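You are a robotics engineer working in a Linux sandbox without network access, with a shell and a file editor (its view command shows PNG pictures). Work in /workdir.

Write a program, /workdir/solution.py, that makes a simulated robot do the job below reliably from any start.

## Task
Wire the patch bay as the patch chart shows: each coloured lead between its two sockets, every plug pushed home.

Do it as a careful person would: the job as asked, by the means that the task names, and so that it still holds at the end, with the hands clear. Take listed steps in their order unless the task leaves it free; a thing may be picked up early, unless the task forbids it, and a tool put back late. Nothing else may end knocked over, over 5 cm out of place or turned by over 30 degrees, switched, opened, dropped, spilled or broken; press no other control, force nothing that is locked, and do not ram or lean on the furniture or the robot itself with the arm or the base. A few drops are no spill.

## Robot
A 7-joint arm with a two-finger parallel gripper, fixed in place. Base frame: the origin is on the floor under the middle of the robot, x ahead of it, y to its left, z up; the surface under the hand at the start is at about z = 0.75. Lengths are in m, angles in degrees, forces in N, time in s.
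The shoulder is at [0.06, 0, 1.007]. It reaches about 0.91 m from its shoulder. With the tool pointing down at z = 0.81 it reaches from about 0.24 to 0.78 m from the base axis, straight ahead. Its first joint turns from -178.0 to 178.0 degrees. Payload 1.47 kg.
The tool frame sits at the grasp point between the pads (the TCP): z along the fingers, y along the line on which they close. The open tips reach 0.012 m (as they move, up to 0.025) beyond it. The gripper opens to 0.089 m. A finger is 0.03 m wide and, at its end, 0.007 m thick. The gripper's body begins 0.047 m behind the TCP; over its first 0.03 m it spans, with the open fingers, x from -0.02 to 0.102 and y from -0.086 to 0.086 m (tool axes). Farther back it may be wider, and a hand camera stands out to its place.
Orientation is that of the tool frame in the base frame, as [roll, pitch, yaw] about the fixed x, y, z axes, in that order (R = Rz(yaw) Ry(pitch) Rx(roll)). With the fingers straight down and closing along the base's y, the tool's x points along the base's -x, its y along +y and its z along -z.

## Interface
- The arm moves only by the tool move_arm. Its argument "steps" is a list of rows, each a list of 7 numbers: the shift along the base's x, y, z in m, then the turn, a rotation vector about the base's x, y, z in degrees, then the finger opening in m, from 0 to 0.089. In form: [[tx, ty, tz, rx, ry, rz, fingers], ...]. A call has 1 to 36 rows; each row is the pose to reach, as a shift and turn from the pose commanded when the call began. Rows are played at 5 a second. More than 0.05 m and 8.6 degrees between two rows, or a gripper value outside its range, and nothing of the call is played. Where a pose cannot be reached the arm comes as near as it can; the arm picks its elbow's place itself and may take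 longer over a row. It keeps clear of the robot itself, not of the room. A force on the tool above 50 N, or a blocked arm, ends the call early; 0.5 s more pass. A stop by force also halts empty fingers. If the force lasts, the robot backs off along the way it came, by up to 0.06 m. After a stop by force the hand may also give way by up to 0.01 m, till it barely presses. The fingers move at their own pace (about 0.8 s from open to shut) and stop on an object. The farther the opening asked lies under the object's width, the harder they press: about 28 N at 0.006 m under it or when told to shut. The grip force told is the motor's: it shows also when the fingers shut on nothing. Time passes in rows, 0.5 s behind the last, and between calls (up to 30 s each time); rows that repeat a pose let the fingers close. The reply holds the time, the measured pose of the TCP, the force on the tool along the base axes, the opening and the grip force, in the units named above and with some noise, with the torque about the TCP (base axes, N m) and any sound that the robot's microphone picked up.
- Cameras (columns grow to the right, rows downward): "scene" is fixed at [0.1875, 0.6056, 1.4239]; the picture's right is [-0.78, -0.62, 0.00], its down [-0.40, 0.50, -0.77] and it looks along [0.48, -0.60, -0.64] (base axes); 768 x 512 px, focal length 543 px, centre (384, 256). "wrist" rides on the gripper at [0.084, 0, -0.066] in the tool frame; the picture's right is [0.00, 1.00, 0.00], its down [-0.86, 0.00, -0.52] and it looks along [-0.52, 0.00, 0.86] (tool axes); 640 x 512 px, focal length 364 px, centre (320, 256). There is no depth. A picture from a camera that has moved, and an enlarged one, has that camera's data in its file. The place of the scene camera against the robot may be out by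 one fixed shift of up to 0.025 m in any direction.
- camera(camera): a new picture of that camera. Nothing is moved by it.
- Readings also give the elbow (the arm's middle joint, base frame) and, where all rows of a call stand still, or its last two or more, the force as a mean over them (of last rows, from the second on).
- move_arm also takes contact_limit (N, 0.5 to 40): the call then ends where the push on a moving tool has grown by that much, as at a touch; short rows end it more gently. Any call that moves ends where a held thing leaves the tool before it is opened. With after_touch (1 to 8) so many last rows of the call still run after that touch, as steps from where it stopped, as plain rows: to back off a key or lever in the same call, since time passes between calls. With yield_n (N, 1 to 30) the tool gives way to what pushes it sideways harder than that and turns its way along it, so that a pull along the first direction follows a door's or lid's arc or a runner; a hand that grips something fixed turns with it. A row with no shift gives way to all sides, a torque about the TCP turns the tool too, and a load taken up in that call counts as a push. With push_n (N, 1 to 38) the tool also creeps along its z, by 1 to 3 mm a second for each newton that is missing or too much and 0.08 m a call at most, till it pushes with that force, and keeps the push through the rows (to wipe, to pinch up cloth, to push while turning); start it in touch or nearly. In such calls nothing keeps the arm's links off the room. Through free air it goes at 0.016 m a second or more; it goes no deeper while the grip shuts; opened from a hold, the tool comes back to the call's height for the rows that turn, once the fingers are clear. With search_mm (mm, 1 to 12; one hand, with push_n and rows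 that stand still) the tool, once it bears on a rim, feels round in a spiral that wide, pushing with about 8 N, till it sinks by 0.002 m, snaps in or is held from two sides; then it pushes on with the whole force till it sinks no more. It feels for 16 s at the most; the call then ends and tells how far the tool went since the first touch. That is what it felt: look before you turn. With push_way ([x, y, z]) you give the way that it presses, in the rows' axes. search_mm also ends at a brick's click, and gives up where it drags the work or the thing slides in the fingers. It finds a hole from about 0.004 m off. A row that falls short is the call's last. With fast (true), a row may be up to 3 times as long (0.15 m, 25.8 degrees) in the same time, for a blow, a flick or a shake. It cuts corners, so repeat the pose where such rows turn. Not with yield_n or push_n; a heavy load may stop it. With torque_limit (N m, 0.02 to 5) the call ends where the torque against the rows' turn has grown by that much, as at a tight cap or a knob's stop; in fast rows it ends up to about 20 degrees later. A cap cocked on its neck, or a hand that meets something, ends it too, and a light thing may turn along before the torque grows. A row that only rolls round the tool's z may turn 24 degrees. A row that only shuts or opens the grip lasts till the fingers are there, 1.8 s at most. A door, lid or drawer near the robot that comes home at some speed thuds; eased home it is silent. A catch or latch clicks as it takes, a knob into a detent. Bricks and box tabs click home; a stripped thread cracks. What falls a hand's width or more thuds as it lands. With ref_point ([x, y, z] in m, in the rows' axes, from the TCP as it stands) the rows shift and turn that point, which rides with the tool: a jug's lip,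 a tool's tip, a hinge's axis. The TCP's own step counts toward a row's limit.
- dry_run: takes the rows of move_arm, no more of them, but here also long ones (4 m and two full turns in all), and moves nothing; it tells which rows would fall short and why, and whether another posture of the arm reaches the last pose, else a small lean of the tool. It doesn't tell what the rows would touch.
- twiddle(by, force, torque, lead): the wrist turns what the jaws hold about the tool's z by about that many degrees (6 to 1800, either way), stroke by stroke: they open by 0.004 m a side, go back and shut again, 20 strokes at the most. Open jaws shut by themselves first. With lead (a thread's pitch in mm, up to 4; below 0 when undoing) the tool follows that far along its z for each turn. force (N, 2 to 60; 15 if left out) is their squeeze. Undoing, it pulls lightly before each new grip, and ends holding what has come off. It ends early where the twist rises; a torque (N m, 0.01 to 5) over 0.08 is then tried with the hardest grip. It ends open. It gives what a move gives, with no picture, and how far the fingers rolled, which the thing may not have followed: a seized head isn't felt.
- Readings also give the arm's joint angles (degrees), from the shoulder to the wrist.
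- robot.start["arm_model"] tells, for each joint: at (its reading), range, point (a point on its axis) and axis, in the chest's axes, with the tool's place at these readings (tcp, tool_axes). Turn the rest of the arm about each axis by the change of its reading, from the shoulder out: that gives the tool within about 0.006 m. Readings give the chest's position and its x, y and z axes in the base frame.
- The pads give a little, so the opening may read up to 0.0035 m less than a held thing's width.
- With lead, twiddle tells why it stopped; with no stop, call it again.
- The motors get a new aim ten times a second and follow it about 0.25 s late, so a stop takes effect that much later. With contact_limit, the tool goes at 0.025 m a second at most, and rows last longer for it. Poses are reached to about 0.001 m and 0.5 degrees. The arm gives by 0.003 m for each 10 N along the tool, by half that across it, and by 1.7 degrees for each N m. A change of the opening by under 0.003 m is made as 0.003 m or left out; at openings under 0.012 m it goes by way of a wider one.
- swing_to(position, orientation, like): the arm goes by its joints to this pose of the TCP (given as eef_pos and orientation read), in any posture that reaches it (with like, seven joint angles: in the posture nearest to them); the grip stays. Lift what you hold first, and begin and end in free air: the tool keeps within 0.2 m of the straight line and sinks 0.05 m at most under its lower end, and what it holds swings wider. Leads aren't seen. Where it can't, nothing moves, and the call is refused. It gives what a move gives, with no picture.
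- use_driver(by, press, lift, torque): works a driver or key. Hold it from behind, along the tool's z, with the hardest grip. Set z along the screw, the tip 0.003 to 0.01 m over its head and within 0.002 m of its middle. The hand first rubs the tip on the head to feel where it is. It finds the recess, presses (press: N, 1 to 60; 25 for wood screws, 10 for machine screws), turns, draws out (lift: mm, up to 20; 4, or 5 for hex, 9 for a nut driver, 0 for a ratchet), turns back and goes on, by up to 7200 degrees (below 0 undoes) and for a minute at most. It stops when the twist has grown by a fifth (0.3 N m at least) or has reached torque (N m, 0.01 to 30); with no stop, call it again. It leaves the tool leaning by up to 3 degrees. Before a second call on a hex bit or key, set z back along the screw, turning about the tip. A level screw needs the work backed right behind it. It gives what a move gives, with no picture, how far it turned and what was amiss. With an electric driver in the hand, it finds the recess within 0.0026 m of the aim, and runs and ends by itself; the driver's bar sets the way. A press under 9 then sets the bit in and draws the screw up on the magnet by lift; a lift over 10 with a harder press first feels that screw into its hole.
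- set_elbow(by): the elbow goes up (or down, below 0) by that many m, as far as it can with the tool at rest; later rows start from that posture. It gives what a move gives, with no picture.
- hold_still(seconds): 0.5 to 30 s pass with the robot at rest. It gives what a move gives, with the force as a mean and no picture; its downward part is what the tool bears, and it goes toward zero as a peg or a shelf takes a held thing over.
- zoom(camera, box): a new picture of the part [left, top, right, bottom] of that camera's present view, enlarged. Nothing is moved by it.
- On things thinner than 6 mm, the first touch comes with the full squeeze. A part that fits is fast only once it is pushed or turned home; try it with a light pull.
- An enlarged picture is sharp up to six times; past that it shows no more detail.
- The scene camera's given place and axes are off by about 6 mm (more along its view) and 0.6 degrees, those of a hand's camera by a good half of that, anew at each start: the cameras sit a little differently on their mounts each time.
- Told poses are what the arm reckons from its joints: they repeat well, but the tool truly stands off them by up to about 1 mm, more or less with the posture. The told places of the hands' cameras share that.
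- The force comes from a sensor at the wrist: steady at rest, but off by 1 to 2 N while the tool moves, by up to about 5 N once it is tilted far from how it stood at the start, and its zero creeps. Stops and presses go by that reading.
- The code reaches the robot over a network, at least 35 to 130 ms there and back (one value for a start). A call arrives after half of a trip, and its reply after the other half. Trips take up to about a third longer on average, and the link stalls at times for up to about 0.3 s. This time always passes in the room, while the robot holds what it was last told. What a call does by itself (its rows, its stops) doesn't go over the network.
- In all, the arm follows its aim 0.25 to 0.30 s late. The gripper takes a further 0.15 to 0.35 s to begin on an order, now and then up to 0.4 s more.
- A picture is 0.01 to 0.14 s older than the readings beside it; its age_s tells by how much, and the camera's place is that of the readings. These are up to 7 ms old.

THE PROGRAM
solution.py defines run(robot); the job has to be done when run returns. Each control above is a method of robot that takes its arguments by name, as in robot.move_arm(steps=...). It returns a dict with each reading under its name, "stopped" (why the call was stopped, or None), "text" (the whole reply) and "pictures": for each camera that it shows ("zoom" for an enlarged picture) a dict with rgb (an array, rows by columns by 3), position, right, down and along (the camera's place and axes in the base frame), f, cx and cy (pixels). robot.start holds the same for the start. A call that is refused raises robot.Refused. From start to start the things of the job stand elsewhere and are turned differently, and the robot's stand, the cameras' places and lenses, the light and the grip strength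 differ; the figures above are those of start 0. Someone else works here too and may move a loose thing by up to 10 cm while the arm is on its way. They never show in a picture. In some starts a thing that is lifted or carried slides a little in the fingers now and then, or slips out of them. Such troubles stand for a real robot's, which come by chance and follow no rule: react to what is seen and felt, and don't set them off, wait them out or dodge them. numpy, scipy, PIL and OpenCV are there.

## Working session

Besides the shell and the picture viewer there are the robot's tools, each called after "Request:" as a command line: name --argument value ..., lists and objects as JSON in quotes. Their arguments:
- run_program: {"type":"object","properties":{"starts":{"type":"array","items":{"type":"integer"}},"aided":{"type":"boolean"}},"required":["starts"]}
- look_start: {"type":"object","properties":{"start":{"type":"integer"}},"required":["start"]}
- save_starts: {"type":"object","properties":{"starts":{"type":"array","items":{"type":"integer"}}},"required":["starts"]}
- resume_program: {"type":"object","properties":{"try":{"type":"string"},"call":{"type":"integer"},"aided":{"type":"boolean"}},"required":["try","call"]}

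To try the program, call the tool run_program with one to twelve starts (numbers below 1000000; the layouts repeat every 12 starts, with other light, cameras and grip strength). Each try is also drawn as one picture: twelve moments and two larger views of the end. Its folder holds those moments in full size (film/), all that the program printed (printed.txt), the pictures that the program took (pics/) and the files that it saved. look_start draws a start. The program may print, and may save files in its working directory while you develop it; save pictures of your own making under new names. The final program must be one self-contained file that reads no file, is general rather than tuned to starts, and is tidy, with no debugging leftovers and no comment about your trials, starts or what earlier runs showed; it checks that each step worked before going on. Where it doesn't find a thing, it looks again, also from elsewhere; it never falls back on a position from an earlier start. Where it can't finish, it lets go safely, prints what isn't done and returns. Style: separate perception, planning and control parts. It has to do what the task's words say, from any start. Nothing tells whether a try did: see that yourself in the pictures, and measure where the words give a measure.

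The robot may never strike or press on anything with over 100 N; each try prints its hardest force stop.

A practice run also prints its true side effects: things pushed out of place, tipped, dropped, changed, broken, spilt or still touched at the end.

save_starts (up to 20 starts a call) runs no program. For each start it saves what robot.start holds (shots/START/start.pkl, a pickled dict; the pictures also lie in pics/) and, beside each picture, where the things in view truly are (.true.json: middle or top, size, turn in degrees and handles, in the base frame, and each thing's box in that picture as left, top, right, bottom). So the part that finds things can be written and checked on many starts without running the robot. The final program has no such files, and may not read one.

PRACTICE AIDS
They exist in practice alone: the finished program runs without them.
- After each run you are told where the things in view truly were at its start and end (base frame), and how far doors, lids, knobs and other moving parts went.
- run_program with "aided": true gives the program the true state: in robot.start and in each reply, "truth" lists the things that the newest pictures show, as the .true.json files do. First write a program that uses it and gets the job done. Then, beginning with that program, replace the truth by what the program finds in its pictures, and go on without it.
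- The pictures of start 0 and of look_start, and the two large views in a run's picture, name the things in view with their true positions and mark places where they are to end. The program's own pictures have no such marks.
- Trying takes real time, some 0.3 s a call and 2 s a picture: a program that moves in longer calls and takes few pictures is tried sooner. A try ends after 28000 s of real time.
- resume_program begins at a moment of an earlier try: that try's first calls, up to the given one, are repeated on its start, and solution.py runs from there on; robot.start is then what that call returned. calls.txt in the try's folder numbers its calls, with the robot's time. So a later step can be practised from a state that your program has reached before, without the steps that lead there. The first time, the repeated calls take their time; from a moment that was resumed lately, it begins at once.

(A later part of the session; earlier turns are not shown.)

```bash
cd /workdir && sed -n 1,420p src/h_job*
```

```text
# ---------------------------------------------------------------------------
# Control: looking round
# ---------------------------------------------------------------------------

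CALIBRATION_VIEWS = [(0.34, 0, 50), (0.28, -70, 45), (0.28, -70, 10), (0.24, 0, 20), (0.26, 130, -5), (0.28, 70, 35)]
INSPECTION_VIEWS = [(0.3, -55, 60), (0.28, -20, 58), (0.28, 20, 58), (0.3, 55, 60)]


class Scout:
    """Moves the empty hand about and keeps the picture of the room up to date."""

    def __init__(self, arm):
        self.arm = arm
        self.room = Room()
        self.patches, self.paper = [], None
        self.bay_disturbed = False

    def travel(self, goal, rest=0):
        self.arm.move(*self.room.judge().route(self.arm.pose, goal, opening=max(self.arm.opening, JUST_OPEN)), rest=rest)

    def go_home(self):
        try:
            self.travel(HOME)
        except OutOfReach:
            with suppress(OutOfReach):
                self.travel(Pose(HOME.position, *self.arm.pose.angles))
            self.arm.straighten(HOME)
        if self.arm.contorted:
            self.arm.straighten(HOME)

    def look_from(self, pose):
        self.travel(pose, rest=2)
        self.arm.grip(WIDE_OPEN)
        return self.arm.look()

    def sights(self, pictures, patch):
        return [Sight(picture, patch.rgb, self.paper) for picture in pictures]

    def find_bay(self):
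        """Look for the bay from high above the table, then from the side."""
        room, self.bay_disturbed = self.room, False
        for y in (0, -0.2, 0.2):
            self.arm.move(Pose(np.array([0.5, y, 1.12]), 0.0, 35.0), rest=2)
            self.arm.grip(WIDE_OPEN)
            picture = self.arm.look()
            bay = follow_bay(picture, room.bay, room.free)
            if bay and picture.contains(picture.project(bay.to_base(1.3 * SOCKETS))).all():
                room.bay = bay
                return
        room.bay = room.bay or locate_bay(self.arm.look_at_scene(), room.free)
        if room.bay is None:
            raise Setback("the bay is nowhere to be seen")

    def study_bay(self):
        """Find the bay, and calibrate the hand camera on its sockets."""
        self.arm.move(HOME)
        self.arm.straighten(HOME)
        self.find_bay()
        pictures = [self.look_from(viewing(self.room.bay.origin, *view)) for view in CALIBRATION_VIEWS]
        result = calibrate(pictures, locate_bay(pictures[0], self.room.free) or self.room.bay)
        if result is None:
            raise Setback("the pictures of the bay do not agree")
        self.arm.mount, self.room.bay = result

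    def study_chart(self):
        for side, distance in [(0, 0.48), (0.15, 0.52), (-0.15, 0.52), (0, 0.42)]:
            picture = self.look_from(viewing(np.array([0.86, self.room.bay.origin[1] + side, 0.85]), distance, 60 * side, 70, 10))
            chart = locate_chart(picture)
            result = chart and read_chart(picture, chart)
            if result:
                self.patches, self.paper = result
                self.room.chart, self.room.loose = chart, {patch: [] for patch in self.patches}
                return
        raise Setback("the chart cannot be read")

    def loose_plugs(self, patch, pictures):
        standing = [Plug(self.room.bay.sockets[socket], -UP) for socket in patch.sockets if socket in self.room.filled]
        eye = pictures[0].origin
        return [plug for plug in find_plugs(self.sights(pictures, patch))
                if self.room.distances(plug.at(np.array([-0.03, 0, 0.028]))).min() > -0.003
                and all(norm(np.cross(other.middle - eye, unit(plug.middle - eye))) > 0.015 for other in standing)]

    def look_over(self, spot):
        """Look down on a spot and note the loose plugs round it; gives those that show, by patch."""
        room, seen = self.room, {}
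        if self.arm.contorted or self.bay_disturbed:
            self.go_home()
        if self.bay_disturbed:
            self.find_bay()
        picture = self.look_from(plan_overview(room, spot, self.arm.pose))
        bay = follow_bay(picture, room.bay, room.free)
        if bay and norm(bay.sockets - room.bay.sockets).max() > 0.01:
            self.find_bay()
        for patch in self.patches:
            count = len(room.empty(patch))
            seen[patch] = self.loose_plugs(patch, [picture])[:count] if count else []
            unseen = [plug for plug in room.loose[patch] if all(norm(plug.middle - new.middle) > 0.025 for new in seen[patch])]
            unseen.sort(key=lambda plug: -norm(plug.middle - spot))
            room.loose[patch] = (seen[patch] + unseen)[:count]
        return seen

    def find(self, patch):
        """The lead's loose plugs, freshly seen: first where they should be, then all over the table."""
        hints, count = [plug.middle for plug in self.room.loose[patch]], len(self.room.empty(patch))
        centre = np.mean(hints or SWEEP, 0)
        found = []
        for spot in [centre] + hints[:2 * (len(hints) > 1)] + sorted(SWEEP, key=lambda spot: norm(spot - centre)):
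            seen = self.look_over(spot)[patch]
            found = seen + [plug for plug in found if all(norm((plug.middle - new.middle)[:2]) > 0.025 for new in seen)]
            if len(found) >= count:
                break
        self.room.loose[patch] = found[:count]
        return found[:count]

    def inspect(self):
        """Check from several sides which sockets have their plugs; tells whether anything was not as noted."""
        room = self.room
        self.go_home()
        self.find_bay()
        pictures = [self.look_from(viewing(room.bay.origin, *view, 8)) for view in INSPECTION_VIEWS]
        bare = {socket for picture in pictures for socket in sight_sockets(picture, room.bay, 0.004)[0]}
        before = set(room.filled), set(room.home)
        for patch in self.patches:
            sights = self.sights(pictures, patch)
            for socket in patch.sockets:
                height = None if socket in bare else standing_height(sights, room.bay.sockets[socket])
                if socket in bare:
                    room.note_unplugged(socket)
                elif height is not None and (height > 0.006 or socket not in room.filled):
                    room.note_standing(socket, patch, height)
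        return before != (set(room.filled), set(room.home))


# ---------------------------------------------------------------------------
# Control: handling leads and plugs
# ---------------------------------------------------------------------------

HELD_PLUG_BOX = [160, 190, 480, 446]
ENTER_FORCE, PUSH_HOME_FORCE, MOST_PULL = 11.0, 23.0, 22.0


class Hand:
    """Picks plugs up, lays leads out and plugs them in. `held` is the plug in the fingers, in the tool frame."""

    def __init__(self, scout):
        self.scout, self.arm, self.room = scout, scout.arm, scout.room
        self.patch, self.held = None, None
        self.sweeps = itertools.cycle((20, 90, 160, 55, -20, 125))

    def pick_up(self, patch, plug, plan):
        """Look closely at a plug and grasp it as `plan` says; gives the plug as it lay."""
        arm, scout, pictures = self.arm, self.scout, []
        grasp = plan(plug)
        if grasp is None:
            raise Setback("no room to grasp the plug")
        arm.grip(ROUND_PLUG)
        for side in (-1, 1):
            scout.travel(grasp.shifted(grasp.axes @ [-0.015, 0.03 * side, -0.09] + 0.015 * UP), rest=1)
            pictures.append(arm.look())
        closer = cheapest([(norm(seen.middle - plug.middle), seen) for seen in scout.loose_plugs(patch, pictures)], 0.06)
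        if closer is None:
            raise Setback("the plug is not where it was")
        self.room.note_moved(patch, plug, closer)
        grasp = plan(closer)
        if grasp is None:
            raise Setback("no room to grasp the plug")
        scout.travel(grasp.backed(0.04), rest=1)
        if polish(scout.sights([arm.look()], patch), closer, 0.001, 0.03).support[0] < 0.4:
            raise Setback("the plug has been moved")
        arm.move_until_touch(grasp, 0.007)
        arm.grip(0)
        if not arm.holds_barrel:
            raise Setback("the fingers missed the barrel")
        self.room.note_moved(patch, closer, None)
        held = closer.inside(arm.measured)
        self.patch, self.held = patch, Plug(held.front * [1, 0, 1], unit(held.way * [1, 0, 1]))
        return closer

    def let_go(self, opening):
        self.held = None
        self.arm.grip(opening)
        self.arm.move(self.arm.pose.backed(0.06), step=0.01, contact_limit=8)

    def set_down(self, end):
        self.arm.move_until_touch(end, 0.015)
        self.room.note_moved(self.patch, None, self.held.outside(self.arm.pose))
        self.let_go(ROUND_PLUG)

    def put_down(self):
        """Lay the held plug in front of the bay."""
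        room, now = self.room, self.arm.pose
        anchors = [socket for socket in self.patch.sockets if socket in room.filled]
        places = tethered_places(room.bay, anchors[0]) if anchors else trailing_places(room.bay, now.position)
        way, end = plan_putting_down(room, now, self.held, places)
        self.arm.move(*way, step=0.02, contact_limit=7)
        self.set_down(end)

    def hoist(self, other_end):
        self.arm.move(*plan_hoisting(self.room, self.arm.pose, self.held, other_end), step=0.02, contact_limit=5)

    def draw_out(self, entry):
        """Free a cord from under the bay by pulling it upwards."""
        arm, held = self.arm, self.held
        arm.move(*plan_drawing_out(arm.pose, held, entry), step=0.01, rest=2)
        slack = 0
        while slack < 2 or arm.pose.to_base(held.tail)[2] < TABLE_Z + HANG_HEIGHT:
            arm.move(pulled_on(arm.pose, held, arm.force), step=0.005, rest=2)
            slack = slack + 1 if arm.force[2] > -3.5 else 0
            if norm(arm.force) > MOST_PULL or norm(arm.pose.to_base(held.tail) - entry) > CORD_LENGTH + 0.25:
                raise Setback("the cord is stuck under the bay")

    def lay(self, line):
        way, end = plan_laying(self.room, self.arm.pose, self.held, line)
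        self.room.loose[self.patch] = [line[1]]
        self.arm.move(*way[:-1], step=0.016)
        self.arm.move(way[-1], step=0.02, contact_limit=5)
        self.set_down(end)

    def move_lead(self, patch, plug, line, caught=False):
        """Lift a lead by this plug and lay it along the line."""
        trapped = any(cord_entry(self.room.bay, end, 0.03 if caught else -0.01) is not None for end in self.room.loose[patch])
        plug = self.pick_up(patch, plug, lambda seen: plan_lifting_grasp(self.room, seen, best_pitch=30 if trapped else 10))
        entry = cord_entry(self.room.bay, plug, 0.06)
        if trapped and entry is not None:
            self.scout.bay_disturbed = True
            self.draw_out(entry)
        else:
            self.hoist((self.room.loose[patch] or [plug])[0].middle)
        self.lay(line)

    def check_hold(self, in_socket=False):
        """Measure anew how the plug sits in the fingers; gives it in the base frame. In a socket it may be partly hidden."""
        held = measure_held(self.arm.look(HELD_PLUG_BOX), self.arm.measured, self.held, marks=2 if in_socket else 3)
        if held is None and not in_socket:
            raise Setback("the plug does not show between the fingers")
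        self.held = held or self.held
        return self.held.outside(self.arm.measured)

    def take_aim(self, socket):
        """Bring the tip just over the socket, going by pictures that show both; gives the place of the hole."""
        arm = self.arm
        for _ in range(3):
            bay = refine_bay(arm.look(), self.room.bay)
            if bay is None:
                raise Setback("the sockets are not where they were")
            plug, hole = self.check_hold(), bay.sockets[socket]
            settled = angle_between(plug.way, -UP) < 5 and norm((plug.tip - hole)[:2]) < 0.006
            if angle_between(self.held.way, UP) > 68:
                raise Setback("the plug has turned in the fingers")
            arm.move(aimed(self.held, hole + (0.003 if settled else 0.01) * UP, arm.pose.yaw), step=0.004, rest=3, contact_limit=8)
            if settled:
                break
        return hole

    def clear_hole(self, hole):
        """Drag any cord away from the hole with the plug's tip, each time in another direction."""
        arm, way = self.arm, heading(self.room.bay.yaw + next(self.sweeps))
        over = aimed(self.held, hole + 0.0012 * UP, arm.pose.yaw)
        start, end = over.shifted(-0.014 * way), plan_sweep(self.room, over, self.held, way)
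        with suppress(Setback):
            arm.move(start.shifted(0.01 * UP), start, end, step=0.005, contact_limit=5)
        arm.move(arm.pose.shifted(0.03 * UP), over.shifted(0.03 * UP), over.shifted(0.01 * UP), step=0.005, rest=2, contact_limit=8)

    def enter(self, socket, obstructed=False):
        """Feel the held plug into the socket, far enough for it to stand by itself."""
        arm = self.arm
        for attempt in range(3):
            hole = self.take_aim(socket)
            if attempt or obstructed:
                self.clear_hole(hole)
                hole = self.take_aim(socket)
            above, zero = arm.pose, arm.force[2]
            arm.push_down(ENTER_FORCE + zero, 3, search_mm=4 + attempt)
            if 0.006 < above.position[2] - arm.pose.position[2] < 0.018:
                arm.push_down(ENTER_FORCE + zero, 8, yield_n=1)
                arm.push_down(1 + zero, 5, yield_n=1)
            plug = self.check_hold(in_socket=True)
            if plug.tip[2] < hole[2] - 0.008 and norm((plug.tip - hole)[:2]) < 0.008:
                self.room.note_standing(socket, self.patch, plug.front[2] - hole[2])
                return hole
            arm.move(arm.pose.raised_to(above.position[2] + 0.005), above.shifted(0.01 * UP), step=0.004, rest=2, contact_limit=15)
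        raise Setback("the plug does not enter the socket")

    def grasp_standing(self, socket, hole, lift=0.0):
        """Shut the fingers on the plug in the socket, or above its barrel; gives the force reading at rest."""
        arm, height = self.arm, self.room.standing[socket]
        self.patch, self.held = self.room.filled[socket], None
        arm.grip(JUST_OPEN)
        arm.move_until_touch(plan_pressing_grasp(self.room, hole, height + lift, arm.pose.yaw), 0.008, limit=7)
        arm.move(arm.pose, rest=2)
        zero = arm.force[2]
        arm.grip(0)
        if not arm.holding:
            self.room.note_unplugged(socket)
            raise Setback("the plug has fallen out of the socket")
        self.held = Plug(hole + height * UP, -UP).inside(arm.measured)
        return zero

    def press_home(self, socket, hole):
        """Push the standing plug in: by its barrel and, if the fingers slide on that, by its shoulder."""
        arm = self.arm
        for lift, force in [(0, PUSH_HOME_FORCE), (0.03, PUSH_HOME_FORCE + 7)]:
            zero = self.grasp_standing(socket, hole, lift)
            snapped = arm.push_down(force + zero, 14, yield_n=1) or arm.push_down(force + zero + 5, 8, yield_n=1)
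            arm.push_down(1 + zero, 8, yield_n=1)
            height = self.check_hold(in_socket=True).front[2] - hole[2]
            if height < (0.002 if snapped else 0.001):
                del self.room.standing[socket]
                break
            self.room.standing[socket] = height
            if height < 0.007:
                break
        self.let_go(JUST_OPEN)

    def insert(self, patch, socket, plug):
        arm, room, tethered = self.arm, self.room, socket == patch.sockets[1]
        arm.straighten(plan_poising(plan_inserting_grasp(room, plug, tethered)))
        self.pick_up(patch, plug, lambda seen: plan_inserting_grasp(room, seen, tethered))
        plan_carry = plan_second_carry if tethered else plan_first_carry
        arm.move(*plan_carry(room, patch, arm.pose, self.held, plan_lean(room, socket, self.held)), step=0.02, rest=1, contact_limit=7)
        hole = self.enter(socket)
        self.room.loose[patch] = tethered_places(self.room.bay, socket)[:len(self.room.empty(patch))]
        self.press_home(socket, hole)

    def unplug(self, socket):
        arm, room, hole = self.arm, self.room, self.room.bay.sockets[socket]
        grasp = plan_pressing_grasp(room, hole, room.standing.setdefault(socket, 0.0), usual_lean(room.bay, socket))
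        if norm(arm.pose.position - grasp.position) > 0.08:
            self.scout.go_home()
            arm.grip(JUST_OPEN)
            self.scout.travel(grasp.backed(0.08))
        self.grasp_standing(socket, hole)
        arm.move(arm.pose.shifted((0.04 - room.standing[socket]) * UP), step=0.002, rest=2, contact_limit=MOST_PULL)
        room.note_unplugged(socket)

    def reseat(self, socket):
        """Take out a plug that would not go home, clear its socket and put it in again."""
        self.unplug(socket)
        self.press_home(socket, self.enter(socket, obstructed=True))

    def recover(self):
        """Get the hand empty and clear after a setback."""
        arm = self.arm
        self.scout.bay_disturbed = True
        in_socket = self.patch and any(socket in self.room.standing for socket in self.patch.sockets)
        with suppress(Setback):
            if arm.holding and self.held and not in_socket:
                self.put_down()
        if self.held and not in_socket:
            self.room.note_moved(self.patch, None, lying(*arm.pose.position[:2], 0))
        with suppress(Setback):
            self.let_go(max(arm.opening, JUST_OPEN))
        with suppress(Setback):
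            arm.move(arm.pose.raised_to(0.98), contact_limit=8)
        with suppress(Setback):
            self.scout.go_home()


# ---------------------------------------------------------------------------
# Control: the job
# ---------------------------------------------------------------------------

class Job:
    def __init__(self, robot):
        self.scout = Scout(Arm(robot))
        self.hand, self.room = Hand(self.scout), self.scout.room

    def attempt(self, step, *arguments):
        try:
            step(*arguments)
            return True
        except Setback as setback:
            print(f"Setback: {setback}.")
            self.hand.recover()
            return False

    def move_lead(self, patch, plugs, line, tries):
        plugs = easiest_first(self.room, plugs)
        if not plugs:
            raise Setback("no plug of the lead can be reached")
        self.hand.move_lead(patch, plugs[tries % len(plugs)], line, caught=tries > 1)

    def park(self, patch, tries):
        plugs = self.scout.find(patch)
        if any(in_the_way(self.room.bay, plug) for plug in plugs):
            self.move_lead(patch, plugs, plan_parking(self.room, patch), tries)

    def clear_lane(self, patch):
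        for other, tries in itertools.product(self.scout.patches, range(2)):
            if other is not patch and len(self.room.empty(other)) == 2 and any(in_the_way(self.room.bay, plug) for plug in self.room.loose[other]):
                self.attempt(self.park, other, tries)

    def advance(self, patch, tries):
        """Take the next step with a lead; `tries` counts the steps since a plug last went home or came out."""
        room, hand, (first, second) = self.room, self.hand, patch.sockets
        for socket in patch.sockets:
            if socket in room.standing:
                return hand.reseat(socket)
        plugs, empty = self.scout.find(patch), room.empty(patch)
        if len(plugs) < len(empty) and self.scout.inspect():
            return None
        if len(empty) == 2:
            plug = ready_plug(room, first, plugs) if tries % 4 < 3 else None
            return hand.insert(patch, first, plug) if plug else self.move_lead(patch, plugs, plan_lane(room, patch), tries)
        if empty == [second] and plugs and tries < 6:
            if tries % 3 < 2 and plan_inserting_grasp(room, plugs[0], tethered=True):
                return hand.insert(patch, second, plugs[0])
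            if plan_lifting_grasp(room, plugs[0], tethered=True):
                hand.pick_up(patch, plugs[0], lambda seen: plan_lifting_grasp(room, seen, tethered=True))
                return hand.put_down()
        hand.unplug(first if empty == [second] else second)
        hand.hoist(room.bay.sockets[empty[0]])
        return hand.lay(plan_lane(room, patch))

    def wire(self, patch):
        self.clear_lane(patch)
        tries = 0
        for _ in range(14):
            before = self.room.home
            if before.issuperset(patch.sockets):
```

```bash
cd /workdir && sed -n 420,460p src/h_job*; cat dev/film.py dev/st.py dev/b.sh dev/x1.py; cat dev/snaps.py; ls runs | tail -30; ls dev
```

```text
            if before.issuperset(patch.sockets):
                return
            self.attempt(self.advance, patch, tries)
            tries = tries + 1 if self.room.home == before else 0

    def survey(self):
        for spot in SWEEP:
            self.scout.look_over(spot)

    def unfinished(self):
        return [patch for patch in work_order(self.scout.patches) if not self.room.home.issuperset(patch.sockets)]

    def work(self):
        for step in (self.scout.study_bay, self.scout.study_chart, self.survey):
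            if not any(self.attempt(step) for _ in range(3)):
                print("Not done: no lead has been wired.")
                return
        for _ in range(3):
            for patch in self.unfinished():
                self.wire(patch)
            self.attempt(self.scout.inspect)
            if not self.unfinished():
                break
        self.attempt(self.scout.travel, HOME)
        print("\n".join(f"Not done: {patch.name}." for patch in self.unfinished()) or "All leads are wired.")


def run(robot):
    Job(robot).work()
def _film_insert(self, patch, socket, plug):
    arm, room, tethered = self.arm, self.room, socket == patch.sockets[1]
    arm.straighten(plan_poising(plan_inserting_grasp(room, plug, tethered)))
    self.pick_up(patch, plug, lambda seen: plan_inserting_grasp(room, seen, tethered))
    plan_carry = plan_second_carry if tethered else plan_first_carry
    for w in plan_carry(room, patch, arm.pose, self.held, plan_lean(room, socket, self.held)):
        arm.move(w, step=0.02, rest=1); _snap(self, 'w'); _t('F', arm.force)
    raise _Enough
Hand.insert = _film_insert
import sys,base64
# usage: st.py 020_48:123 ... > extra.py
print('STATES =',[base64.b64encode(open('/workdir/runs/%s/state%s.pkl'%tuple(a.replace('_','_start').split(':')),'rb').read()).decode() for a in sys.argv[1:]])
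#!/bin/bash
cd /workdir; if [ "$1" = final ]; then cat src/*.py > solution.py; else cat src/*.py dev/trace.py $1 dev/log.py > solution.py; fi; python3 -m py_compile solution.py
MOST_TIME = 700
MOST_SETBACKS = 4
exec(open('/workdir/dev/lib.py').read())
# usage: snaps.py cols width run:tag[:from-to]|run:i,j ...
cols=int(sys.argv[1]); w=int(sys.argv[2]); ims=[]
for a in sys.argv[3:]:
    run,sel,*rng=a.split(':'); run=run.replace('_','_start'); M=pics(run,lazy=True)
    idx=[int(x)%len(M) for x in sel.split(',')] if sel[-1].isdigit() else [i for i,m in enumerate(M) if m['tag'].startswith(sel)]
    if rng: lo,hi=map(int,rng[0].split('-')); idx=[i for i in idx if lo<=i<=hi]
    for i in idx:
        im=cv2.imread(M[i]['file'])[...,::-1]; im=cv2.resize(im,(w,int(w*im.shape[0]/im.shape[1])),interpolation=cv2.INTER_AREA)
        im=(255*(im/255.)**0.75).astype(np.uint8)
        cv2.putText(im,f"{run.split('start')[1]}:{i}",(4,16),0,0.55,(0,255,255),2); ims.append(im)
save('v',tile(ims,cols))
015_start19
015_start20
015_start21
015_start22
015_start23
016_start24
016_start25
017_start24
017_start26
018_start24
018_start27
018_start33
019_start36
019_start37
019_start38
019_start39
019_start40
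019_start41
019_start42
019_start43
019_start44
019_start45
019_start46
019_start47
020_start48
020_start50
020_start51
020_start57
020_start59
021_start48
b.sh
base.py
c1.py
e1.py
e10.py
e2.py
e3.py
e4.py
e5.py
e6.py
e7.py
e8.py
e9.py
film.py
kin.py
lib.py
log.py
m.py
mv.py
sb.sh
snaps.py
st.py
sub.py
t.sh
t1.py
t10.py
t11.py
t12.py
t13.py
t2.py
t3.py
t4.py
t5.py
t6.py
t7.py
t8.py
t9.py
tint.py
tr.sh
trace.py
x1.py
x2.py
```

```bash
cd /workdir && cat src/b_bay* src/d_plugs*
```

```text
# ---------------------------------------------------------------------------
# Perception: the bay
# ---------------------------------------------------------------------------

SOCKET_NAMES = "12345678ABCDEFGH"
SOCKETS = np.array([[0.066 * (0.5 - row), 0.036 * (3.5 - column), 0.0] for row in (0, 1) for column in range(8)])
HOLE_RADIUS, RING_RADIUS = 0.0036, 0.0098
BAY_HEIGHT = 0.055


class Bay(Frame):
    """The bay's top face: x towards the numbered row, y towards socket 1, z up."""

    @property
    def sockets(self):
        return self.to_base(SOCKETS)

    def moved(self, change):
        return Bay(self.origin + change[:3], Rotation.from_rotvec(change[3:]).as_matrix() @ self.axes)


def ring_likeness(grey, step):
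    """How much each place of a plan view, `step` metres to the pixel, looks like a socket."""
    half = int(round((RING_RADIUS + 0.002) / step))
    radius = np.hypot(*np.mgrid[-half:half + 1, -half:half + 1]) * step
    inside = lambda edge: np.clip((edge - radius) / max(step, 0.0008) + 0.5, 0, 1)
    window = inside(RING_RADIUS + 0.0018)
    window /= window.sum()
    template = inside(RING_RADIUS) - 1.2 * inside(HOLE_RADIUS)
    template -= (template * window).sum()
    template /= np.sqrt((template ** 2 * window).sum())
    spread = cv2.filter2D(grey ** 2, -1, window) - cv2.filter2D(grey, -1, window) ** 2
    return cv2.filter2D(grey, -1, template * window) / np.sqrt(np.maximum(spread, 0) + 9.0)


def locate_bay(picture, free):
    """Search a whole picture for the pattern of the free sockets; None if they are not in it."""
    step = 0.0015
    x, y = np.meshgrid(np.arange(0.25, 0.95, step), np.arange(-0.55, 0.55, step), indexing="ij")
    plane = np.stack([x, y, np.full_like(x, TABLE_Z + BAY_HEIGHT)], -1)
    score = ring_likeness(picture.sample(plane).mean(2, dtype=np.float32), step)
    score *= picture.contains(picture.project(plane), 4)
    score = cv2.GaussianBlur(ndimage.maximum_filter(np.maximum(score - 0.35, 0), 3), (0, 0), 0.8)
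    peaks = np.argwhere((score == ndimage.maximum_filter(score, 9)) & (score > 0.15))
    peaks = peaks[np.argsort(-score[tuple(peaks.T)])[:12]]
    best, best_score = None, 0.6 + 0.1 * len(free)
    for yaw in np.arange(-60, 60, 0.75) if len(peaks) else []:
        axes = turn(UP, yaw)
        offsets = (SOCKETS[free] @ axes.T)[:, :2] / step
        centres = (peaks[:, None] - offsets).reshape(-1, 2)
        totals = sample(score, (centres[:, None] + offsets)[..., ::-1]).sum(1)
        if totals.max() > best_score:
            best_score = totals.max()
            best = Bay(plane[0, 0] + np.append(centres[totals.argmax()] * step, 0), axes)
    return best


def sight_sockets(picture, bay, reach):
    """The sockets that show within `reach` of where they are expected: (indices, pixels)."""
    step = 0.0004
    inner = int(reach / step) + 1
    half = inner + int((RING_RADIUS + 0.002) / step)
    patch = np.dstack([*np.mgrid[-half:half + 1, -half:half + 1] * step, np.zeros((2 * half + 1,) * 2)])
    grey = picture.rgb.mean(2, dtype=np.float32)
    indices, pixels = [], []
    for index, socket in enumerate(SOCKETS):
        centre = bay.to_base(socket)
        if not picture.contains(picture.project(centre), abs(picture.f * RING_RADIUS / picture.depth(centre))):
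            continue
        score = ring_likeness(picture.sample(bay.to_base(socket + patch), grey), step)
        score = score[half - inner:half + inner + 1, half - inner:half + inner + 1]
        i, j = np.unravel_index(score.argmax(), score.shape)
        if score[i, j] < 0.75 or min(i, j) == 0 or max(i, j) == 2 * inner:
            continue
        found = np.array([i + peak_offset(*score[i - 1:i + 2, j]), j + peak_offset(*score[i, j - 1:j + 2]), inner])
        indices.append(index)
        pixels.append(picture.project(bay.to_base(socket + (found - inner) * step)))
    return np.array(indices, int), np.array(pixels).reshape(-1, 2)


def peak_offset(before, at, after):
    return 0.5 * (before - after) / np.minimum(before - 2 * at + after, -1e-9)


def calibrate(pictures, bay):
    """Fit the hand camera's mount and the bay's pose together to the sockets in several pictures.

    Each picture may be off by the arm's own small error. Gives (mount, bay), or None if they don't agree."""
    spread = np.r_[[0.012] * 3, [0.015] * 3, 1, 1, 0.003, 0.02, 0.02, 1, [0.0006] * 3 * len(pictures)]
    guess = np.zeros(len(spread))
    for reach in (0.014, 0.003):
        sightings = [sight_sockets(picture, bay.moved(guess[6:12]), reach) for picture in pictures]

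        def misfit(x):
            sockets, errors = bay.moved(x[6:12]).sockets, [x / spread]
            for picture, (indices, pixels), slack in zip(pictures, sightings, x[12:].reshape(-1, 3)):
                picture.remount(x[:6])
                errors.append((picture.project(sockets[indices] + slack) - pixels).ravel() / 0.2)
            return np.concatenate(errors)

        guess = least_squares(misfit, guess, loss="soft_l1", f_scale=2, x_scale=0.003, max_nfev=60).x
        errors = np.abs(misfit(guess))
    if min(len(indices) for indices, _ in sightings) < 5 or np.percentile(errors, 90) > 2.5:
        return None
    return guess[:6], bay.moved(guess[6:12])


def refine_bay(picture, bay, reach=0.006):
    """The bay's pose from the sockets that show near their expected places; None if too few do."""
    indices, pixels = sight_sockets(picture, bay, reach)
    if len(indices) == 0:
        return None
    spread = np.array([0.004, 0.004, 0.001, 0.004, 0.004, 0.02])

    def misfit(change):
        return np.r_[change / spread, (picture.project(bay.moved(change).sockets[indices]) - pixels).ravel() / 0.2]

    fit = least_squares(misfit, np.zeros(6), loss="soft_l1", x_scale=0.003)
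    return bay.moved(fit.x) if np.median(np.abs(fit.fun[6:])) < 2 else None


def follow_bay(picture, bay, free):
    """The bay's pose: as it was, unless the picture shows its free sockets better elsewhere. None if they don't show."""
    options = [(-len(sight_sockets(picture, pose, 0.006)[0]) - credit, pose)
               for pose, credit in [(bay, 0.5), (locate_bay(picture, free), 0)] if pose]
    best = cheapest(options, -2.5)
    return best and refine_bay(picture, best)


# ---------------------------------------------------------------------------
# Perception: the plugs
# ---------------------------------------------------------------------------

SHAFT_LENGTH, BARREL_LENGTH, SLEEVE_LENGTH = 0.030, 0.034, 0.012
BARREL_RADIUS, RING_GAP = 0.007, 0.005
CROSS_MARKS = np.array([[-BARREL_LENGTH, 0.007], [0, 0.0062], [0.0202, 0.003]])
LYING_Z = TABLE_Z + BARREL_RADIUS
CLEARLY_SEEN = 0.6


@dataclass
class Plug:
    """A plug: where its shaft leaves the barrel, which way its tip points, and how well each picture bears it out."""
    front: np.ndarray
    way: np.ndarray
    support: np.ndarray = None

    def at(self, along):
        return self.front + np.multiply.outer(along, self.way)

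    @property
    def tip(self):
        return self.at(SHAFT_LENGTH)

    @property
    def middle(self):
        return self.at(-BARREL_LENGTH / 2)

    @property
    def tail(self):
        return self.at(-BARREL_LENGTH - SLEEVE_LENGTH)

    @property
    def droop(self):
        return angle_between(self.way, UP) - 90

    def inside(self, frame):
        return Plug(frame.to_local(self.front), self.way @ frame.axes, self.support)

    def outside(self, frame):
        return Plug(frame.to_base(self.front), frame.axes @ self.way, self.support)


def ramp(values, zero, one):
    return np.clip((values - zero) / (one - zero), 0, 1)


def chroma(rgb):
    """Colour without brightness, as (warm against cold, green against magenta)."""
    return np.log(np.asarray(rgb, np.float32) + 4) @ np.float32([[1, -0.58], [0, 1.16], [-1, -0.58]])


def tint_map(picture, rgb, paper):
    """How much each pixel has the given colour, from 0 to 1."""
    smooth = cv2.GaussianBlur(picture.rgb.astype(np.float32), (0, 0), 0.7)
    light = smooth.max(2) / np.percentile(smooth[::8, ::8].max(2), 90)
    wanted = chroma(rgb) - chroma(paper)
    if norm(wanted) < 0.3:
        warm, green = np.moveaxis(chroma(smooth) - chroma(rgb), -1, 0)
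        warm -= np.clip(np.percentile(warm[light > 0.6], 60), 0.1, 0.2)
        tint = ramp(warm, -0.045, -0.115) * ramp(warm, -0.4, -0.28) * ramp(abs(green), 0.12, 0.05) * ramp(light, 0.3, 0.5)
    else:
        seen = chroma(smooth) - chroma(paper)
        along = seen @ unit(wanted)
        tint = ramp(along / norm(wanted), 0.27, 0.5) * ramp(along / (norm(seen) + 1e-6), 0.86, 0.95) * ramp(light, 0.1, 0.2)
    return tint.astype(np.float32)


class Sight:
    """One picture, prepared for finding the plugs of one colour.

    Probes are laid out round a plug in millimetres as (along its axis, across it, bulge of a rim, along its image)."""

    OUTLINE = np.array([[s, 7 * side, 0, 0, 0, side, 0, 0] for s in (-3, -9, -16, -23, -29) for side in (-1, 1)]
                       + [[0, 5.2 * side, 4.7, 0, 0, 0, 0, 1] for side in (-1, 1)] * 2
                       + [[-33.5, 4.8 * side, -3.5, 0, 0, 0, 0, -1] for side in (-1, 1)] * 2).reshape(-1, 2, 4)
    CORE = np.array([[s, w, 0, 0] for s in (-7, -14, -21, -27) for w in (-2.5, 2.5)])
    SLEEVE = np.array([[s, w, -2, 0] for s in (-39, -43) for w in (-1.8, 1.8)])
    RINGS = np.array([[s, w, 0, 0] for s in (15.8, 18.3, 20.8, 23.3, 25.8) for w in (-1.8, 0, 1.8)])

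    def __init__(self, picture, rgb, paper):
        self.picture = picture
        self.tint = tint_map(picture, rgb, paper)
        self.light = np.log(picture.rgb.max(2).astype(np.float32) + 8)

    def pixels(self, fronts, ways, probes):
        """Where the probes appear for each of many poses."""
        view = unit(fronts - self.picture.origin)
        across = unit(np.cross(ways, view))
        along = np.cross(view, across)
        slant = np.abs((ways * view).sum(-1, keepdims=True))
        return self.picture.project(fronts[:, None] + probes @ np.stack([ways, across, slant * along, along], 1) / 1000)

    def match(self, fronts, ways, margins=(0.7, 1.5, 2.6)):
        """How well plugs in these poses explain the picture, from about 0 to 1."""
        def probe(image, probes):
            return sample(image, self.pixels(fronts, ways, probes))

        edge, outward = self.OUTLINE[:, 0], self.OUTLINE[:, 1]
        inner, outer = (probe(self.tint, np.vstack([edge + side * m * outward for m in margins])) for side in (-1, 1))
        core = probe(self.tint, self.CORE).mean(1)
        sleeve = ramp(probe(self.light, self.CORE).mean(1, keepdims=True) - probe(self.light, self.SLEEVE), 0.2, 0.9).mean(1)
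        shaft = probe(self.light, self.RINGS).reshape(-1, 5, 3).mean(2)
        rings = ramp(np.minimum(shaft[:, :3:2], shaft[:, 2::2]) - shaft[:, 1::2], 0, 0.3).mean(1)
        in_view = self.picture.contains(self.picture.project(fronts - 0.017 * ways), 5)
        side_on = ramp(np.abs((unit(fronts - self.picture.origin) * ways).sum(1)), 1.2, 0.75)
        return (inner - outer).mean(1) * (0.5 + 0.5 * core) * (0.6 + 0.4 * sleeve + 0.15 * rings) * in_view * side_on

    def seeds(self):
        """Pixels in the middle of coloured areas about as wide as a barrel."""
        depth = cv2.distanceTransform(np.uint8(cv2.blur(self.tint, (3, 3)) > 0.5), cv2.DIST_L2, 5)
        rows, columns = np.nonzero((depth >= 2.5) & (depth > ndimage.maximum_filter(depth, 7) - 0.3))
        pixels, widths = np.c_[columns, rows], depth[rows, columns]
        places = self.picture.on_level(pixels, LYING_Z)
        sizes = widths * self.picture.depth(places) / self.picture.f / BARREL_RADIUS
        chosen = []
        for k in sorted(np.flatnonzero((sizes > 0.6) & (sizes < 2.5) & (places[:, 0] > 0.15)), key=lambda k: -widths[k]):
            if not chosen or norm(pixels[chosen] - pixels[k]).min() > 2 * widths[k]:
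                chosen.append(k)
        return pixels[chosen]

    def first_guess(self, pixel):
        """The best of a coarse set of poses whose barrel covers the pixel."""
        levels = [self.picture.on_level(pixel, LYING_Z + height) for height in (0, 0.055)]
        ways = [turn(UP, yaw) @ turn([0, 1, 0], droop)[:, 0] for droop in (0, 35, 65) for yaw in range(0, 360, 15)]
        ways = np.repeat(ways, 5, 0)
        fronts = np.vstack([level + ways * np.resize(np.linspace(0.007, 0.027, 5), (len(ways), 1)) for level in levels])
        ways = np.vstack([ways] * len(levels))
        scores = self.match(fronts, ways, margins=(2.6,)) + plausibility(fronts, ways)
        return Plug(fronts[scores.argmax()], ways[scores.argmax()], scores.max(keepdims=True))


def plausibility(fronts, ways):
    """A plug does not sink into the table, and most often it lies flat on it."""
    sag = BARREL_RADIUS * np.hypot(ways[:, 0], ways[:, 1])
    ends = [SHAFT_LENGTH * ways[:, 2] - 0.3 * sag, -sag, -BARREL_LENGTH * ways[:, 2] - sag]
    gap = fronts[:, 2] + np.min(ends, 0) - TABLE_Z
    return 60 * np.minimum(gap + 0.001, 0) - 0.07 * ramp(gap, 0.001, 0.006) - 0.5 * gap - 0.04 * ramp(abs(ways[:, 2]), 0, 0.15)


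def polish(sights, plug, shift=0.002, swing=0.12):
    """Improve a plug's pose by a shrinking random search."""
    random = np.random.default_rng(0)
    mean, spread = np.r_[plug.middle, plug.way], np.diag(np.repeat([shift, swing], 3) ** 2)
    for _ in range(12):
        trials = np.vstack([mean, random.multivariate_normal(mean, spread, 120)])
        ways = trials[:, 3:] = unit(trials[:, 3:])
        fronts = trials[:, :3] + ways * BARREL_LENGTH / 2
        support = np.array([sight.match(fronts, ways) for sight in sights])
        best = np.argsort(-np.maximum(support, 0.25).sum(0) - plausibility(fronts, ways))[:15]
        steps = trials[best] - mean
        mean, spread = trials[best].mean(0), 0.3 * spread + 0.7 * steps.T @ steps / len(best)
    return Plug(fronts[best[0]], ways[best[0]], support[:, best[0]])


def settle_depth(sights, seen_by, plug):
    """Of the poses that look alike from one camera, the one that suits all pictures best."""
    view = unit(plug.middle - seen_by.picture.origin)
    flat = unit(plug.way - (plug.way @ view) * view)
    heights, slants = (grid.reshape(-1, 1) for grid in np.meshgrid(np.arange(0, 0.13, 0.004), np.arange(-1.2, 1.21, 0.15)))
    ways = np.cos(slants) * flat + np.sin(slants) * view
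    fronts = plug.middle + view * (LYING_Z + heights - plug.middle[2]) / view[2] + ways * BARREL_LENGTH / 2
    best = (sum(sight.match(fronts, ways) for sight in sights) + plausibility(fronts, ways)).argmax()
    return Plug(fronts[best], ways[best])


def flattened(picture, plug):
    """The pose flat on the table that looks most alike in the picture."""
    middle, front = picture.on_level(picture.project(np.array([plug.middle, plug.front])), LYING_Z)
    return Plug(middle + unit(front - middle) * BARREL_LENGTH / 2, unit(front - middle))


def distinct(plugs, sights):
    """Best first, without those that merely explain a better one's pixels over again."""
    kept = []
    for plug in sorted(plugs, key=lambda plug: -plug.support.sum()):
        eye = sights[plug.support.argmax()].picture.origin
        if all(norm(np.cross(other.middle - eye, unit(plug.middle - eye))) > 0.012 for other in kept):
            kept.append(plug)
    return kept


def find_plugs(sights):
    """The plugs of one colour that show clearly (in two pictures, if there are several), best first."""
    found = []
    for sight in sights:
        for guess in distinct([sight.first_guess(pixel) for pixel in sight.seeds()], [sight])[:6]:
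            plug = polish([sight], guess) if guess.support[0] > 0.3 else guess
            if plug.support[0] > 0.45:
                fits = [polish(sights, start) for start in (settle_depth(sights, sight, plug), flattened(sight.picture, plug))]
                found.append(max(fits, key=lambda fit: fit.support.sum() + plausibility(fit.front[None], fit.way[None])[0]))
    return [plug for plug in distinct(found, sights) if np.sort(plug.support)[-2:].mean() > CLEARLY_SEEN]


def strongest(places, response, count=6):
    """The highest peaks of a response, as (place, height)."""
    peaks = 1 + np.flatnonzero((response[1:-1] >= response[:-2]) & (response[1:-1] > response[2:]))
    peaks = peaks[np.argsort(-response[peaks])[:count]]
    return [(places[k] + (places[1] - places[0]) * peak_offset(*response[k - 1:k + 2]), response[k]) for k in peaks]


def cross_marks(picture, plug, reach):
    """Where along the image of a plug's expected axis its rear rim, its front rim and its pair of rings may be."""
    across = unit(np.cross(plug.way, plug.middle - picture.origin))
    along, beside = np.arange(-0.056, 0.042, 0.0002), np.arange(-0.006, 0.0061, 0.0003)
    strip = picture.sample(plug.at(along)[:, None] + beside[:, None] * across, picture.rgb.astype(np.float32)) + 8
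    left, middle, right = (strip[:, np.abs(beside - at) < half].mean(1) for at, half in [(-0.0048, 0.0007), (0, 0.002), (0.0048, 0.0007)])

    def change(line, steps):
        return (ndimage.shift(line, (-steps, 0), order=0, mode="nearest") - line) / ndimage.gaussian_filter1d(line, 20, axis=0)

    rear = (change(middle, 2) - change(middle, -2)).max(1)
    front = np.sort([norm(change(line, 2) - change(line, -2)) for line in (left, middle, right)], 0)[:2].mean(0)
    dark = np.minimum(change(middle, 7), change(middle, -7)).mean(1)
    rings = sum(np.interp(along + side * RING_GAP / 2, along, np.maximum(dark, 0) ** 0.5) for side in (-1, 1)) ** 2 / 4
    return [strongest(along, ndimage.gaussian_filter1d(response, 1.5) * (np.abs(along - mark) < reach))
            for response, mark in zip((rear, front, rings), CROSS_MARKS[:, 0])]


def measure_plug(picture, expected, leeway, marks=3):
    """A plug seen side on, about where expected; None if it does not show.

    `leeway` tells how far it may have slid along itself, come nearer, and swung towards the camera (radians)."""
    candidates = cross_marks(picture, expected, 0.02 if marks == 3 else 0.013)
    eye = picture.origin - expected.front
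    nearer = unit(eye - (eye @ expected.way) * expected.way)
    eye = complex(eye @ expected.way, eye @ nearer)
    pivot = -BARREL_LENGTH / 2

    def moved(points, x):
        return (points - pivot) * np.exp(1j * x[2]) + pivot + complex(*x[:2])

    def misfit(x, places):
        rays = moved(CROSS_MARKS[:marks] @ [1, 1j], x) - eye
        return np.r_[(eye.real - eye.imag * rays.real / rays.imag - places) / 0.00015, np.arcsinh(x / leeway)]

    options = []
    for choice in itertools.product(*candidates[:marks]):
        places, heights = np.transpose(choice)
        if heights.min() > 0.06 and np.allclose(np.diff(places), np.diff(CROSS_MARKS[:marks, 0]), rtol=0.3):
            fit = least_squares(misfit, np.zeros(3), x_scale=leeway, args=(places,))
            options.append((0.25 * fit.cost - np.log(np.minimum(heights, 0.8)).sum(), fit.x))
    x = cheapest(options, 2.2 * marks)
    if x is None:
        return None
    front = moved(0, x)
    return Plug(expected.at(front.real) + front.imag * nearer, np.cos(x[2]) * expected.way + np.sin(x[2]) * nearer)


def measure_held(picture, pose, expected, marks=3):
    """The plug between the fingers in the tool frame, or None; it can only have shifted in the plane of the pads."""
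    plug = measure_plug(picture, expected.outside(pose), np.array([0.003, 0.002, 0.025]), marks)
    return plug and plug.inside(pose)


def standing_height(sights, hole):
    """How far above the bay the barrel of a plug standing in the hole is; None if no such plug shows."""
    heights = np.arange(0, 0.026, 0.001)
    ways = unit(np.array(list(itertools.product(*[(-0.12, -0.06, 0, 0.06, 0.12)] * 2, [-1.0]))))
    scores = np.array([[sight.match(hole - height * ways, ways).max() for height in heights] for sight in sights])
    scores = np.sort(scores, 0)[-2:].mean(0) + 0.1 * (heights == 0)
    return heights[scores.argmax()] if scores.max() > 0.5 else None
```

```bash
cd /workdir && cat dev/trace.py dev/log.py; ls runs/021_start48 runs/019_start47; python3 dev/snaps.py 3 620 021_48:snap
```

```text
# ---- dev tracing ----
import builtins as _b, traceback as _tb
np.set_printoptions(suppress=True, precision=4, linewidth=200)
_T = open('trace.txt', 'w')
_NAMES = {0: 'red', 1: 'yellow', 3: 'green', 4: 'purple', 5: 'white', 6: 'blue'}
def _fmt(v):
    if isinstance(v, Patch): return _NAMES[v.sockets[0]]
    if isinstance(v, Plug): return f"P({v.front.round(4)} az{azimuth(v.way):.0f} dr{v.droop:.0f} {'' if v.support is None else v.support.round(2)})"
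    if isinstance(v, Pose): return f"H({v.position.round(3)} {v.yaw:.0f} {v.pitch:.0f})"
    if isinstance(v, Frame): return f"F({v.origin.round(4)} {v.yaw:.1f})"
    if isinstance(v, (list, tuple)): return '[' + ' '.join(_fmt(x) for x in v[:2]) + ']'
    if isinstance(v, (float, np.floating)): return f'{v:.4f}'
    if isinstance(v, (int, str, np.ndarray, np.integer, np.bool_)) or v is None: return str(v)
    return '.'
def _t(*a): _b.print(f'#{len(SPY.meta)-1}', *a, file=_T, flush=True); _b.print('--', *a, file=SPY.log, flush=True)
def _wrap(owner, name, before=True):
    f = owner[name] if isinstance(owner, dict) else getattr(owner, name)
    def g(*a, **k):
        if before: _t(name, *(_fmt(x) for x in a if _fmt(x) != '.'))
        r = f(*a, **k)
        if r is not None or not before: _t('  ', name, '->', _fmt(r))
        return r
    owner.__setitem__(name, g) if isinstance(owner, dict) else setattr(owner, name, g)
for _n in ('move_lead', 'draw_out', 'insert', 'put_down', 'recover', 'reseat', 'unplug', 'clear_hole'): _wrap(Hand, _n)
for _n in ('find_bay', 'inspect'): _wrap(Scout, _n)
_wrap(Arm, 'straighten'); _wrap(Scout, 'find', False); _wrap(Room, 'note_standing'); _wrap(Room, 'note_unplugged')
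for _n in ('standing_height', 'refine_bay'): _wrap(globals(), _n, False)
_mh = measure_held
def measure_held(picture, pose, expected, marks=3):
    r = _mh(picture, pose, expected, marks); SPY.meta[-1].update(tag='held', expected=(expected.front, expected.way), marks=marks)
    _t('   held', marks, None if r is None else f"{((r.middle - expected.middle) * 1000).round(1)} {angle_between(r.way, expected.way):.1f}"); return r
def _snap(job, tag):
    c = SPY.start['pictures'].get('scene')
    if c is None: c = SPY.start['pictures']['scene'] = SPY.camera(camera='scene')['pictures']['scene']
    P = Picture(c); X = job.room.bay.to_base([-0.08, 0.03, 0.02]); u, v = P.project(X); h = min(P.f * 0.22 / P.depth(X), 255)
    u = np.clip(u, 1.5 * h, 768 - 1.5 * h); v = np.clip(v, h, 512 - h); SPY.tag = 'snap ' + tag
    SPY.zoom(camera='scene', box=[int(x) for x in (u - 1.5 * h, v - h, u + 1.5 * h, v + h)]); SPY.tag = ''
def _traced(name):
    f = getattr(Job, name)
    def g(job, patch, *a):
        SPY.extra = dict(mount=job.scout.arm.mount, colour=patch.rgb, paper=job.scout.paper, name=_fmt(patch), bay=(job.room.bay.origin, job.room.bay.axes), colours=[p.rgb for p in job.scout.patches])
        job.scout.arm.play([job.scout.arm.pose]); _keep(job)
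        try: return f(job, patch, *a)
        except Setback as e: _t('SETBACK', e, [f.name for f in _tb.extract_tb(e.__traceback__) if f.name != 'g'][1:]); raise
        finally: _snap(job, _fmt(patch))
    setattr(Job, name, g)
_ph = Hand.press_home
def _press(hand, socket, hole):
    ch = hand.check_hold
    def c(**k):
        r = ch(**k); tr = [t['centre'][2] for t in SPY.truth or [] if t['name'].endswith('plug') and norm((np.array(t['centre']) - hole)[:2]) < 0.012]
        _t('HEIGHT', socket, f'{(r.front[2] - hole[2]) * 1000:.1f}', *tr); return r
    hand.check_hold = c
    try: return _ph(hand, socket, hole)
    finally: del hand.check_hold
Hand.press_home = _press
import pickle as _pk, io as _io, base64 as _b64
class _P(_pk.Pickler):
    def persistent_id(s, o): return o.__name__ if isinstance(o, type) and o.__name__ in ('Room', 'Bay', 'Frame', 'Patch', 'Plug', 'Pose') else None
class _U(_pk.Unpickler):
    def persistent_load(s, n): return globals()[n]
STATES = []
def _keep(job):
    a = job.scout.arm; _t('STATE', SPY.n)
    _P(open(f'state{SPY.n}.pkl', 'wb')).dump((job.room, job.scout.patches, job.scout.paper, a.mount, a.pose, a.opening, {k: v for k, v in a.reading.items() if k != 'pictures'}))
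_traced('advance'); _traced('park')
class _Enough(Exception): pass
_att = Job.attempt; _SETBACKS = []; MOST_SETBACKS = 8; MOST_TIME = 2200
def _attempt(job, *a):
    ok = _att(job, *a)
    if not ok: _SETBACKS.append(1)
    if len(_SETBACKS) >= MOST_SETBACKS or SPY.last['time_s'] > MOST_TIME: raise _Enough
    return ok
Job.attempt = _attempt
def print(*a, **k):
    if 'file' in k: return _b.print(*a, **k)
    _t('PRINT', *a) if a[0].startswith('Setback') else _b.print(*a)
def run(robot):
    job = Job(robot)
    if STATES:
        a = job.scout.arm; st = min((_U(_io.BytesIO(_b64.b64decode(s))).load() for s in STATES), key=lambda s: norm(s[4].position - a.pose.position))
        job.room, job.scout.patches, job.scout.paper, a.mount, a.pose, a.opening, _ = st; job.scout.room = job.hand.room = job.room
        job.scout.study_bay = job.scout.study_chart = job.survey = lambda: None
    try: job.work()
    except _Enough: _b.print('cut short')
    _b.print(len(job.room.home), 'home', len(_SETBACKS), 'setbacks'); _t('END', len(job.room.home), 'home', len(_SETBACKS), 'setbacks', SPY.last['time_s'])


# ---- dev logging ----
import pickle as _pk
class _Spy:
    def __init__(s, robot):
        s._r = robot; s.start = robot.start; s.Refused = robot.Refused; s.meta = []; s.n = 0; s.tag = ''; s.extra = {}; s.last = robot.start; s.truth = None
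        s.log = open('moves.txt', 'w')
    def __getattr__(s, name):
        f = getattr(s._r, name)
        def call(**kw):
            try: r = f(**kw)
            except s.Refused as e: _t('REFUSED', name, str(e)[:90]); raise
            finally: s.n += 1
            if r.get('eef_pos') is not None: s.last = r
            if r.get('pictures'):
                pc = {k: v for k, v in list(r['pictures'].values())[0].items() if k != 'rgb'}
                pc.update({k: s.last.get(k) for k in ('eef_pos', 'orientation', 'grip_width', 'time_s')}, truth=r.get('truth'), tag=s.tag, **s.extra)
                s.meta.append(pc); _pk.dump(s.meta, open('meta.pkl', 'wb')); s.truth = r.get('truth')
            opts = {k: (len(v) if k == 'steps' else np.round(v, 3).tolist() if not isinstance(v, str) else v) for k, v in kw.items()}
            odd = [l for l in r['text'].split('\n') if l and not l.startswith(('time_s', 'eef_pos', 'orient', 'contact_f', 'moment', 'grip_w', 'grasp_f', 'joint', 'elbow', 'chest'))]
            print(r.get('time_s'), len(s.meta) - 1, name, opts, *(r.get(k) for k in ('eef_pos', 'orientation', 'contact_force', 'grip_width', 'joint angles')), odd or '', file=s.log, flush=True)
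            return r
        return call
_run = run
def run(robot):
    global SPY
    SPY = _Spy(robot); _run(SPY)
runs/019_start47:
calls.txt
film
film.png
meta.pkl
moves.txt
pics
printed.txt
solution.py
trace.txt

runs/021_start48:
calls.txt
film
film.png
meta.pkl
moves.txt
pics
printed.txt
solution.py
state1.pkl
trace.txt
```

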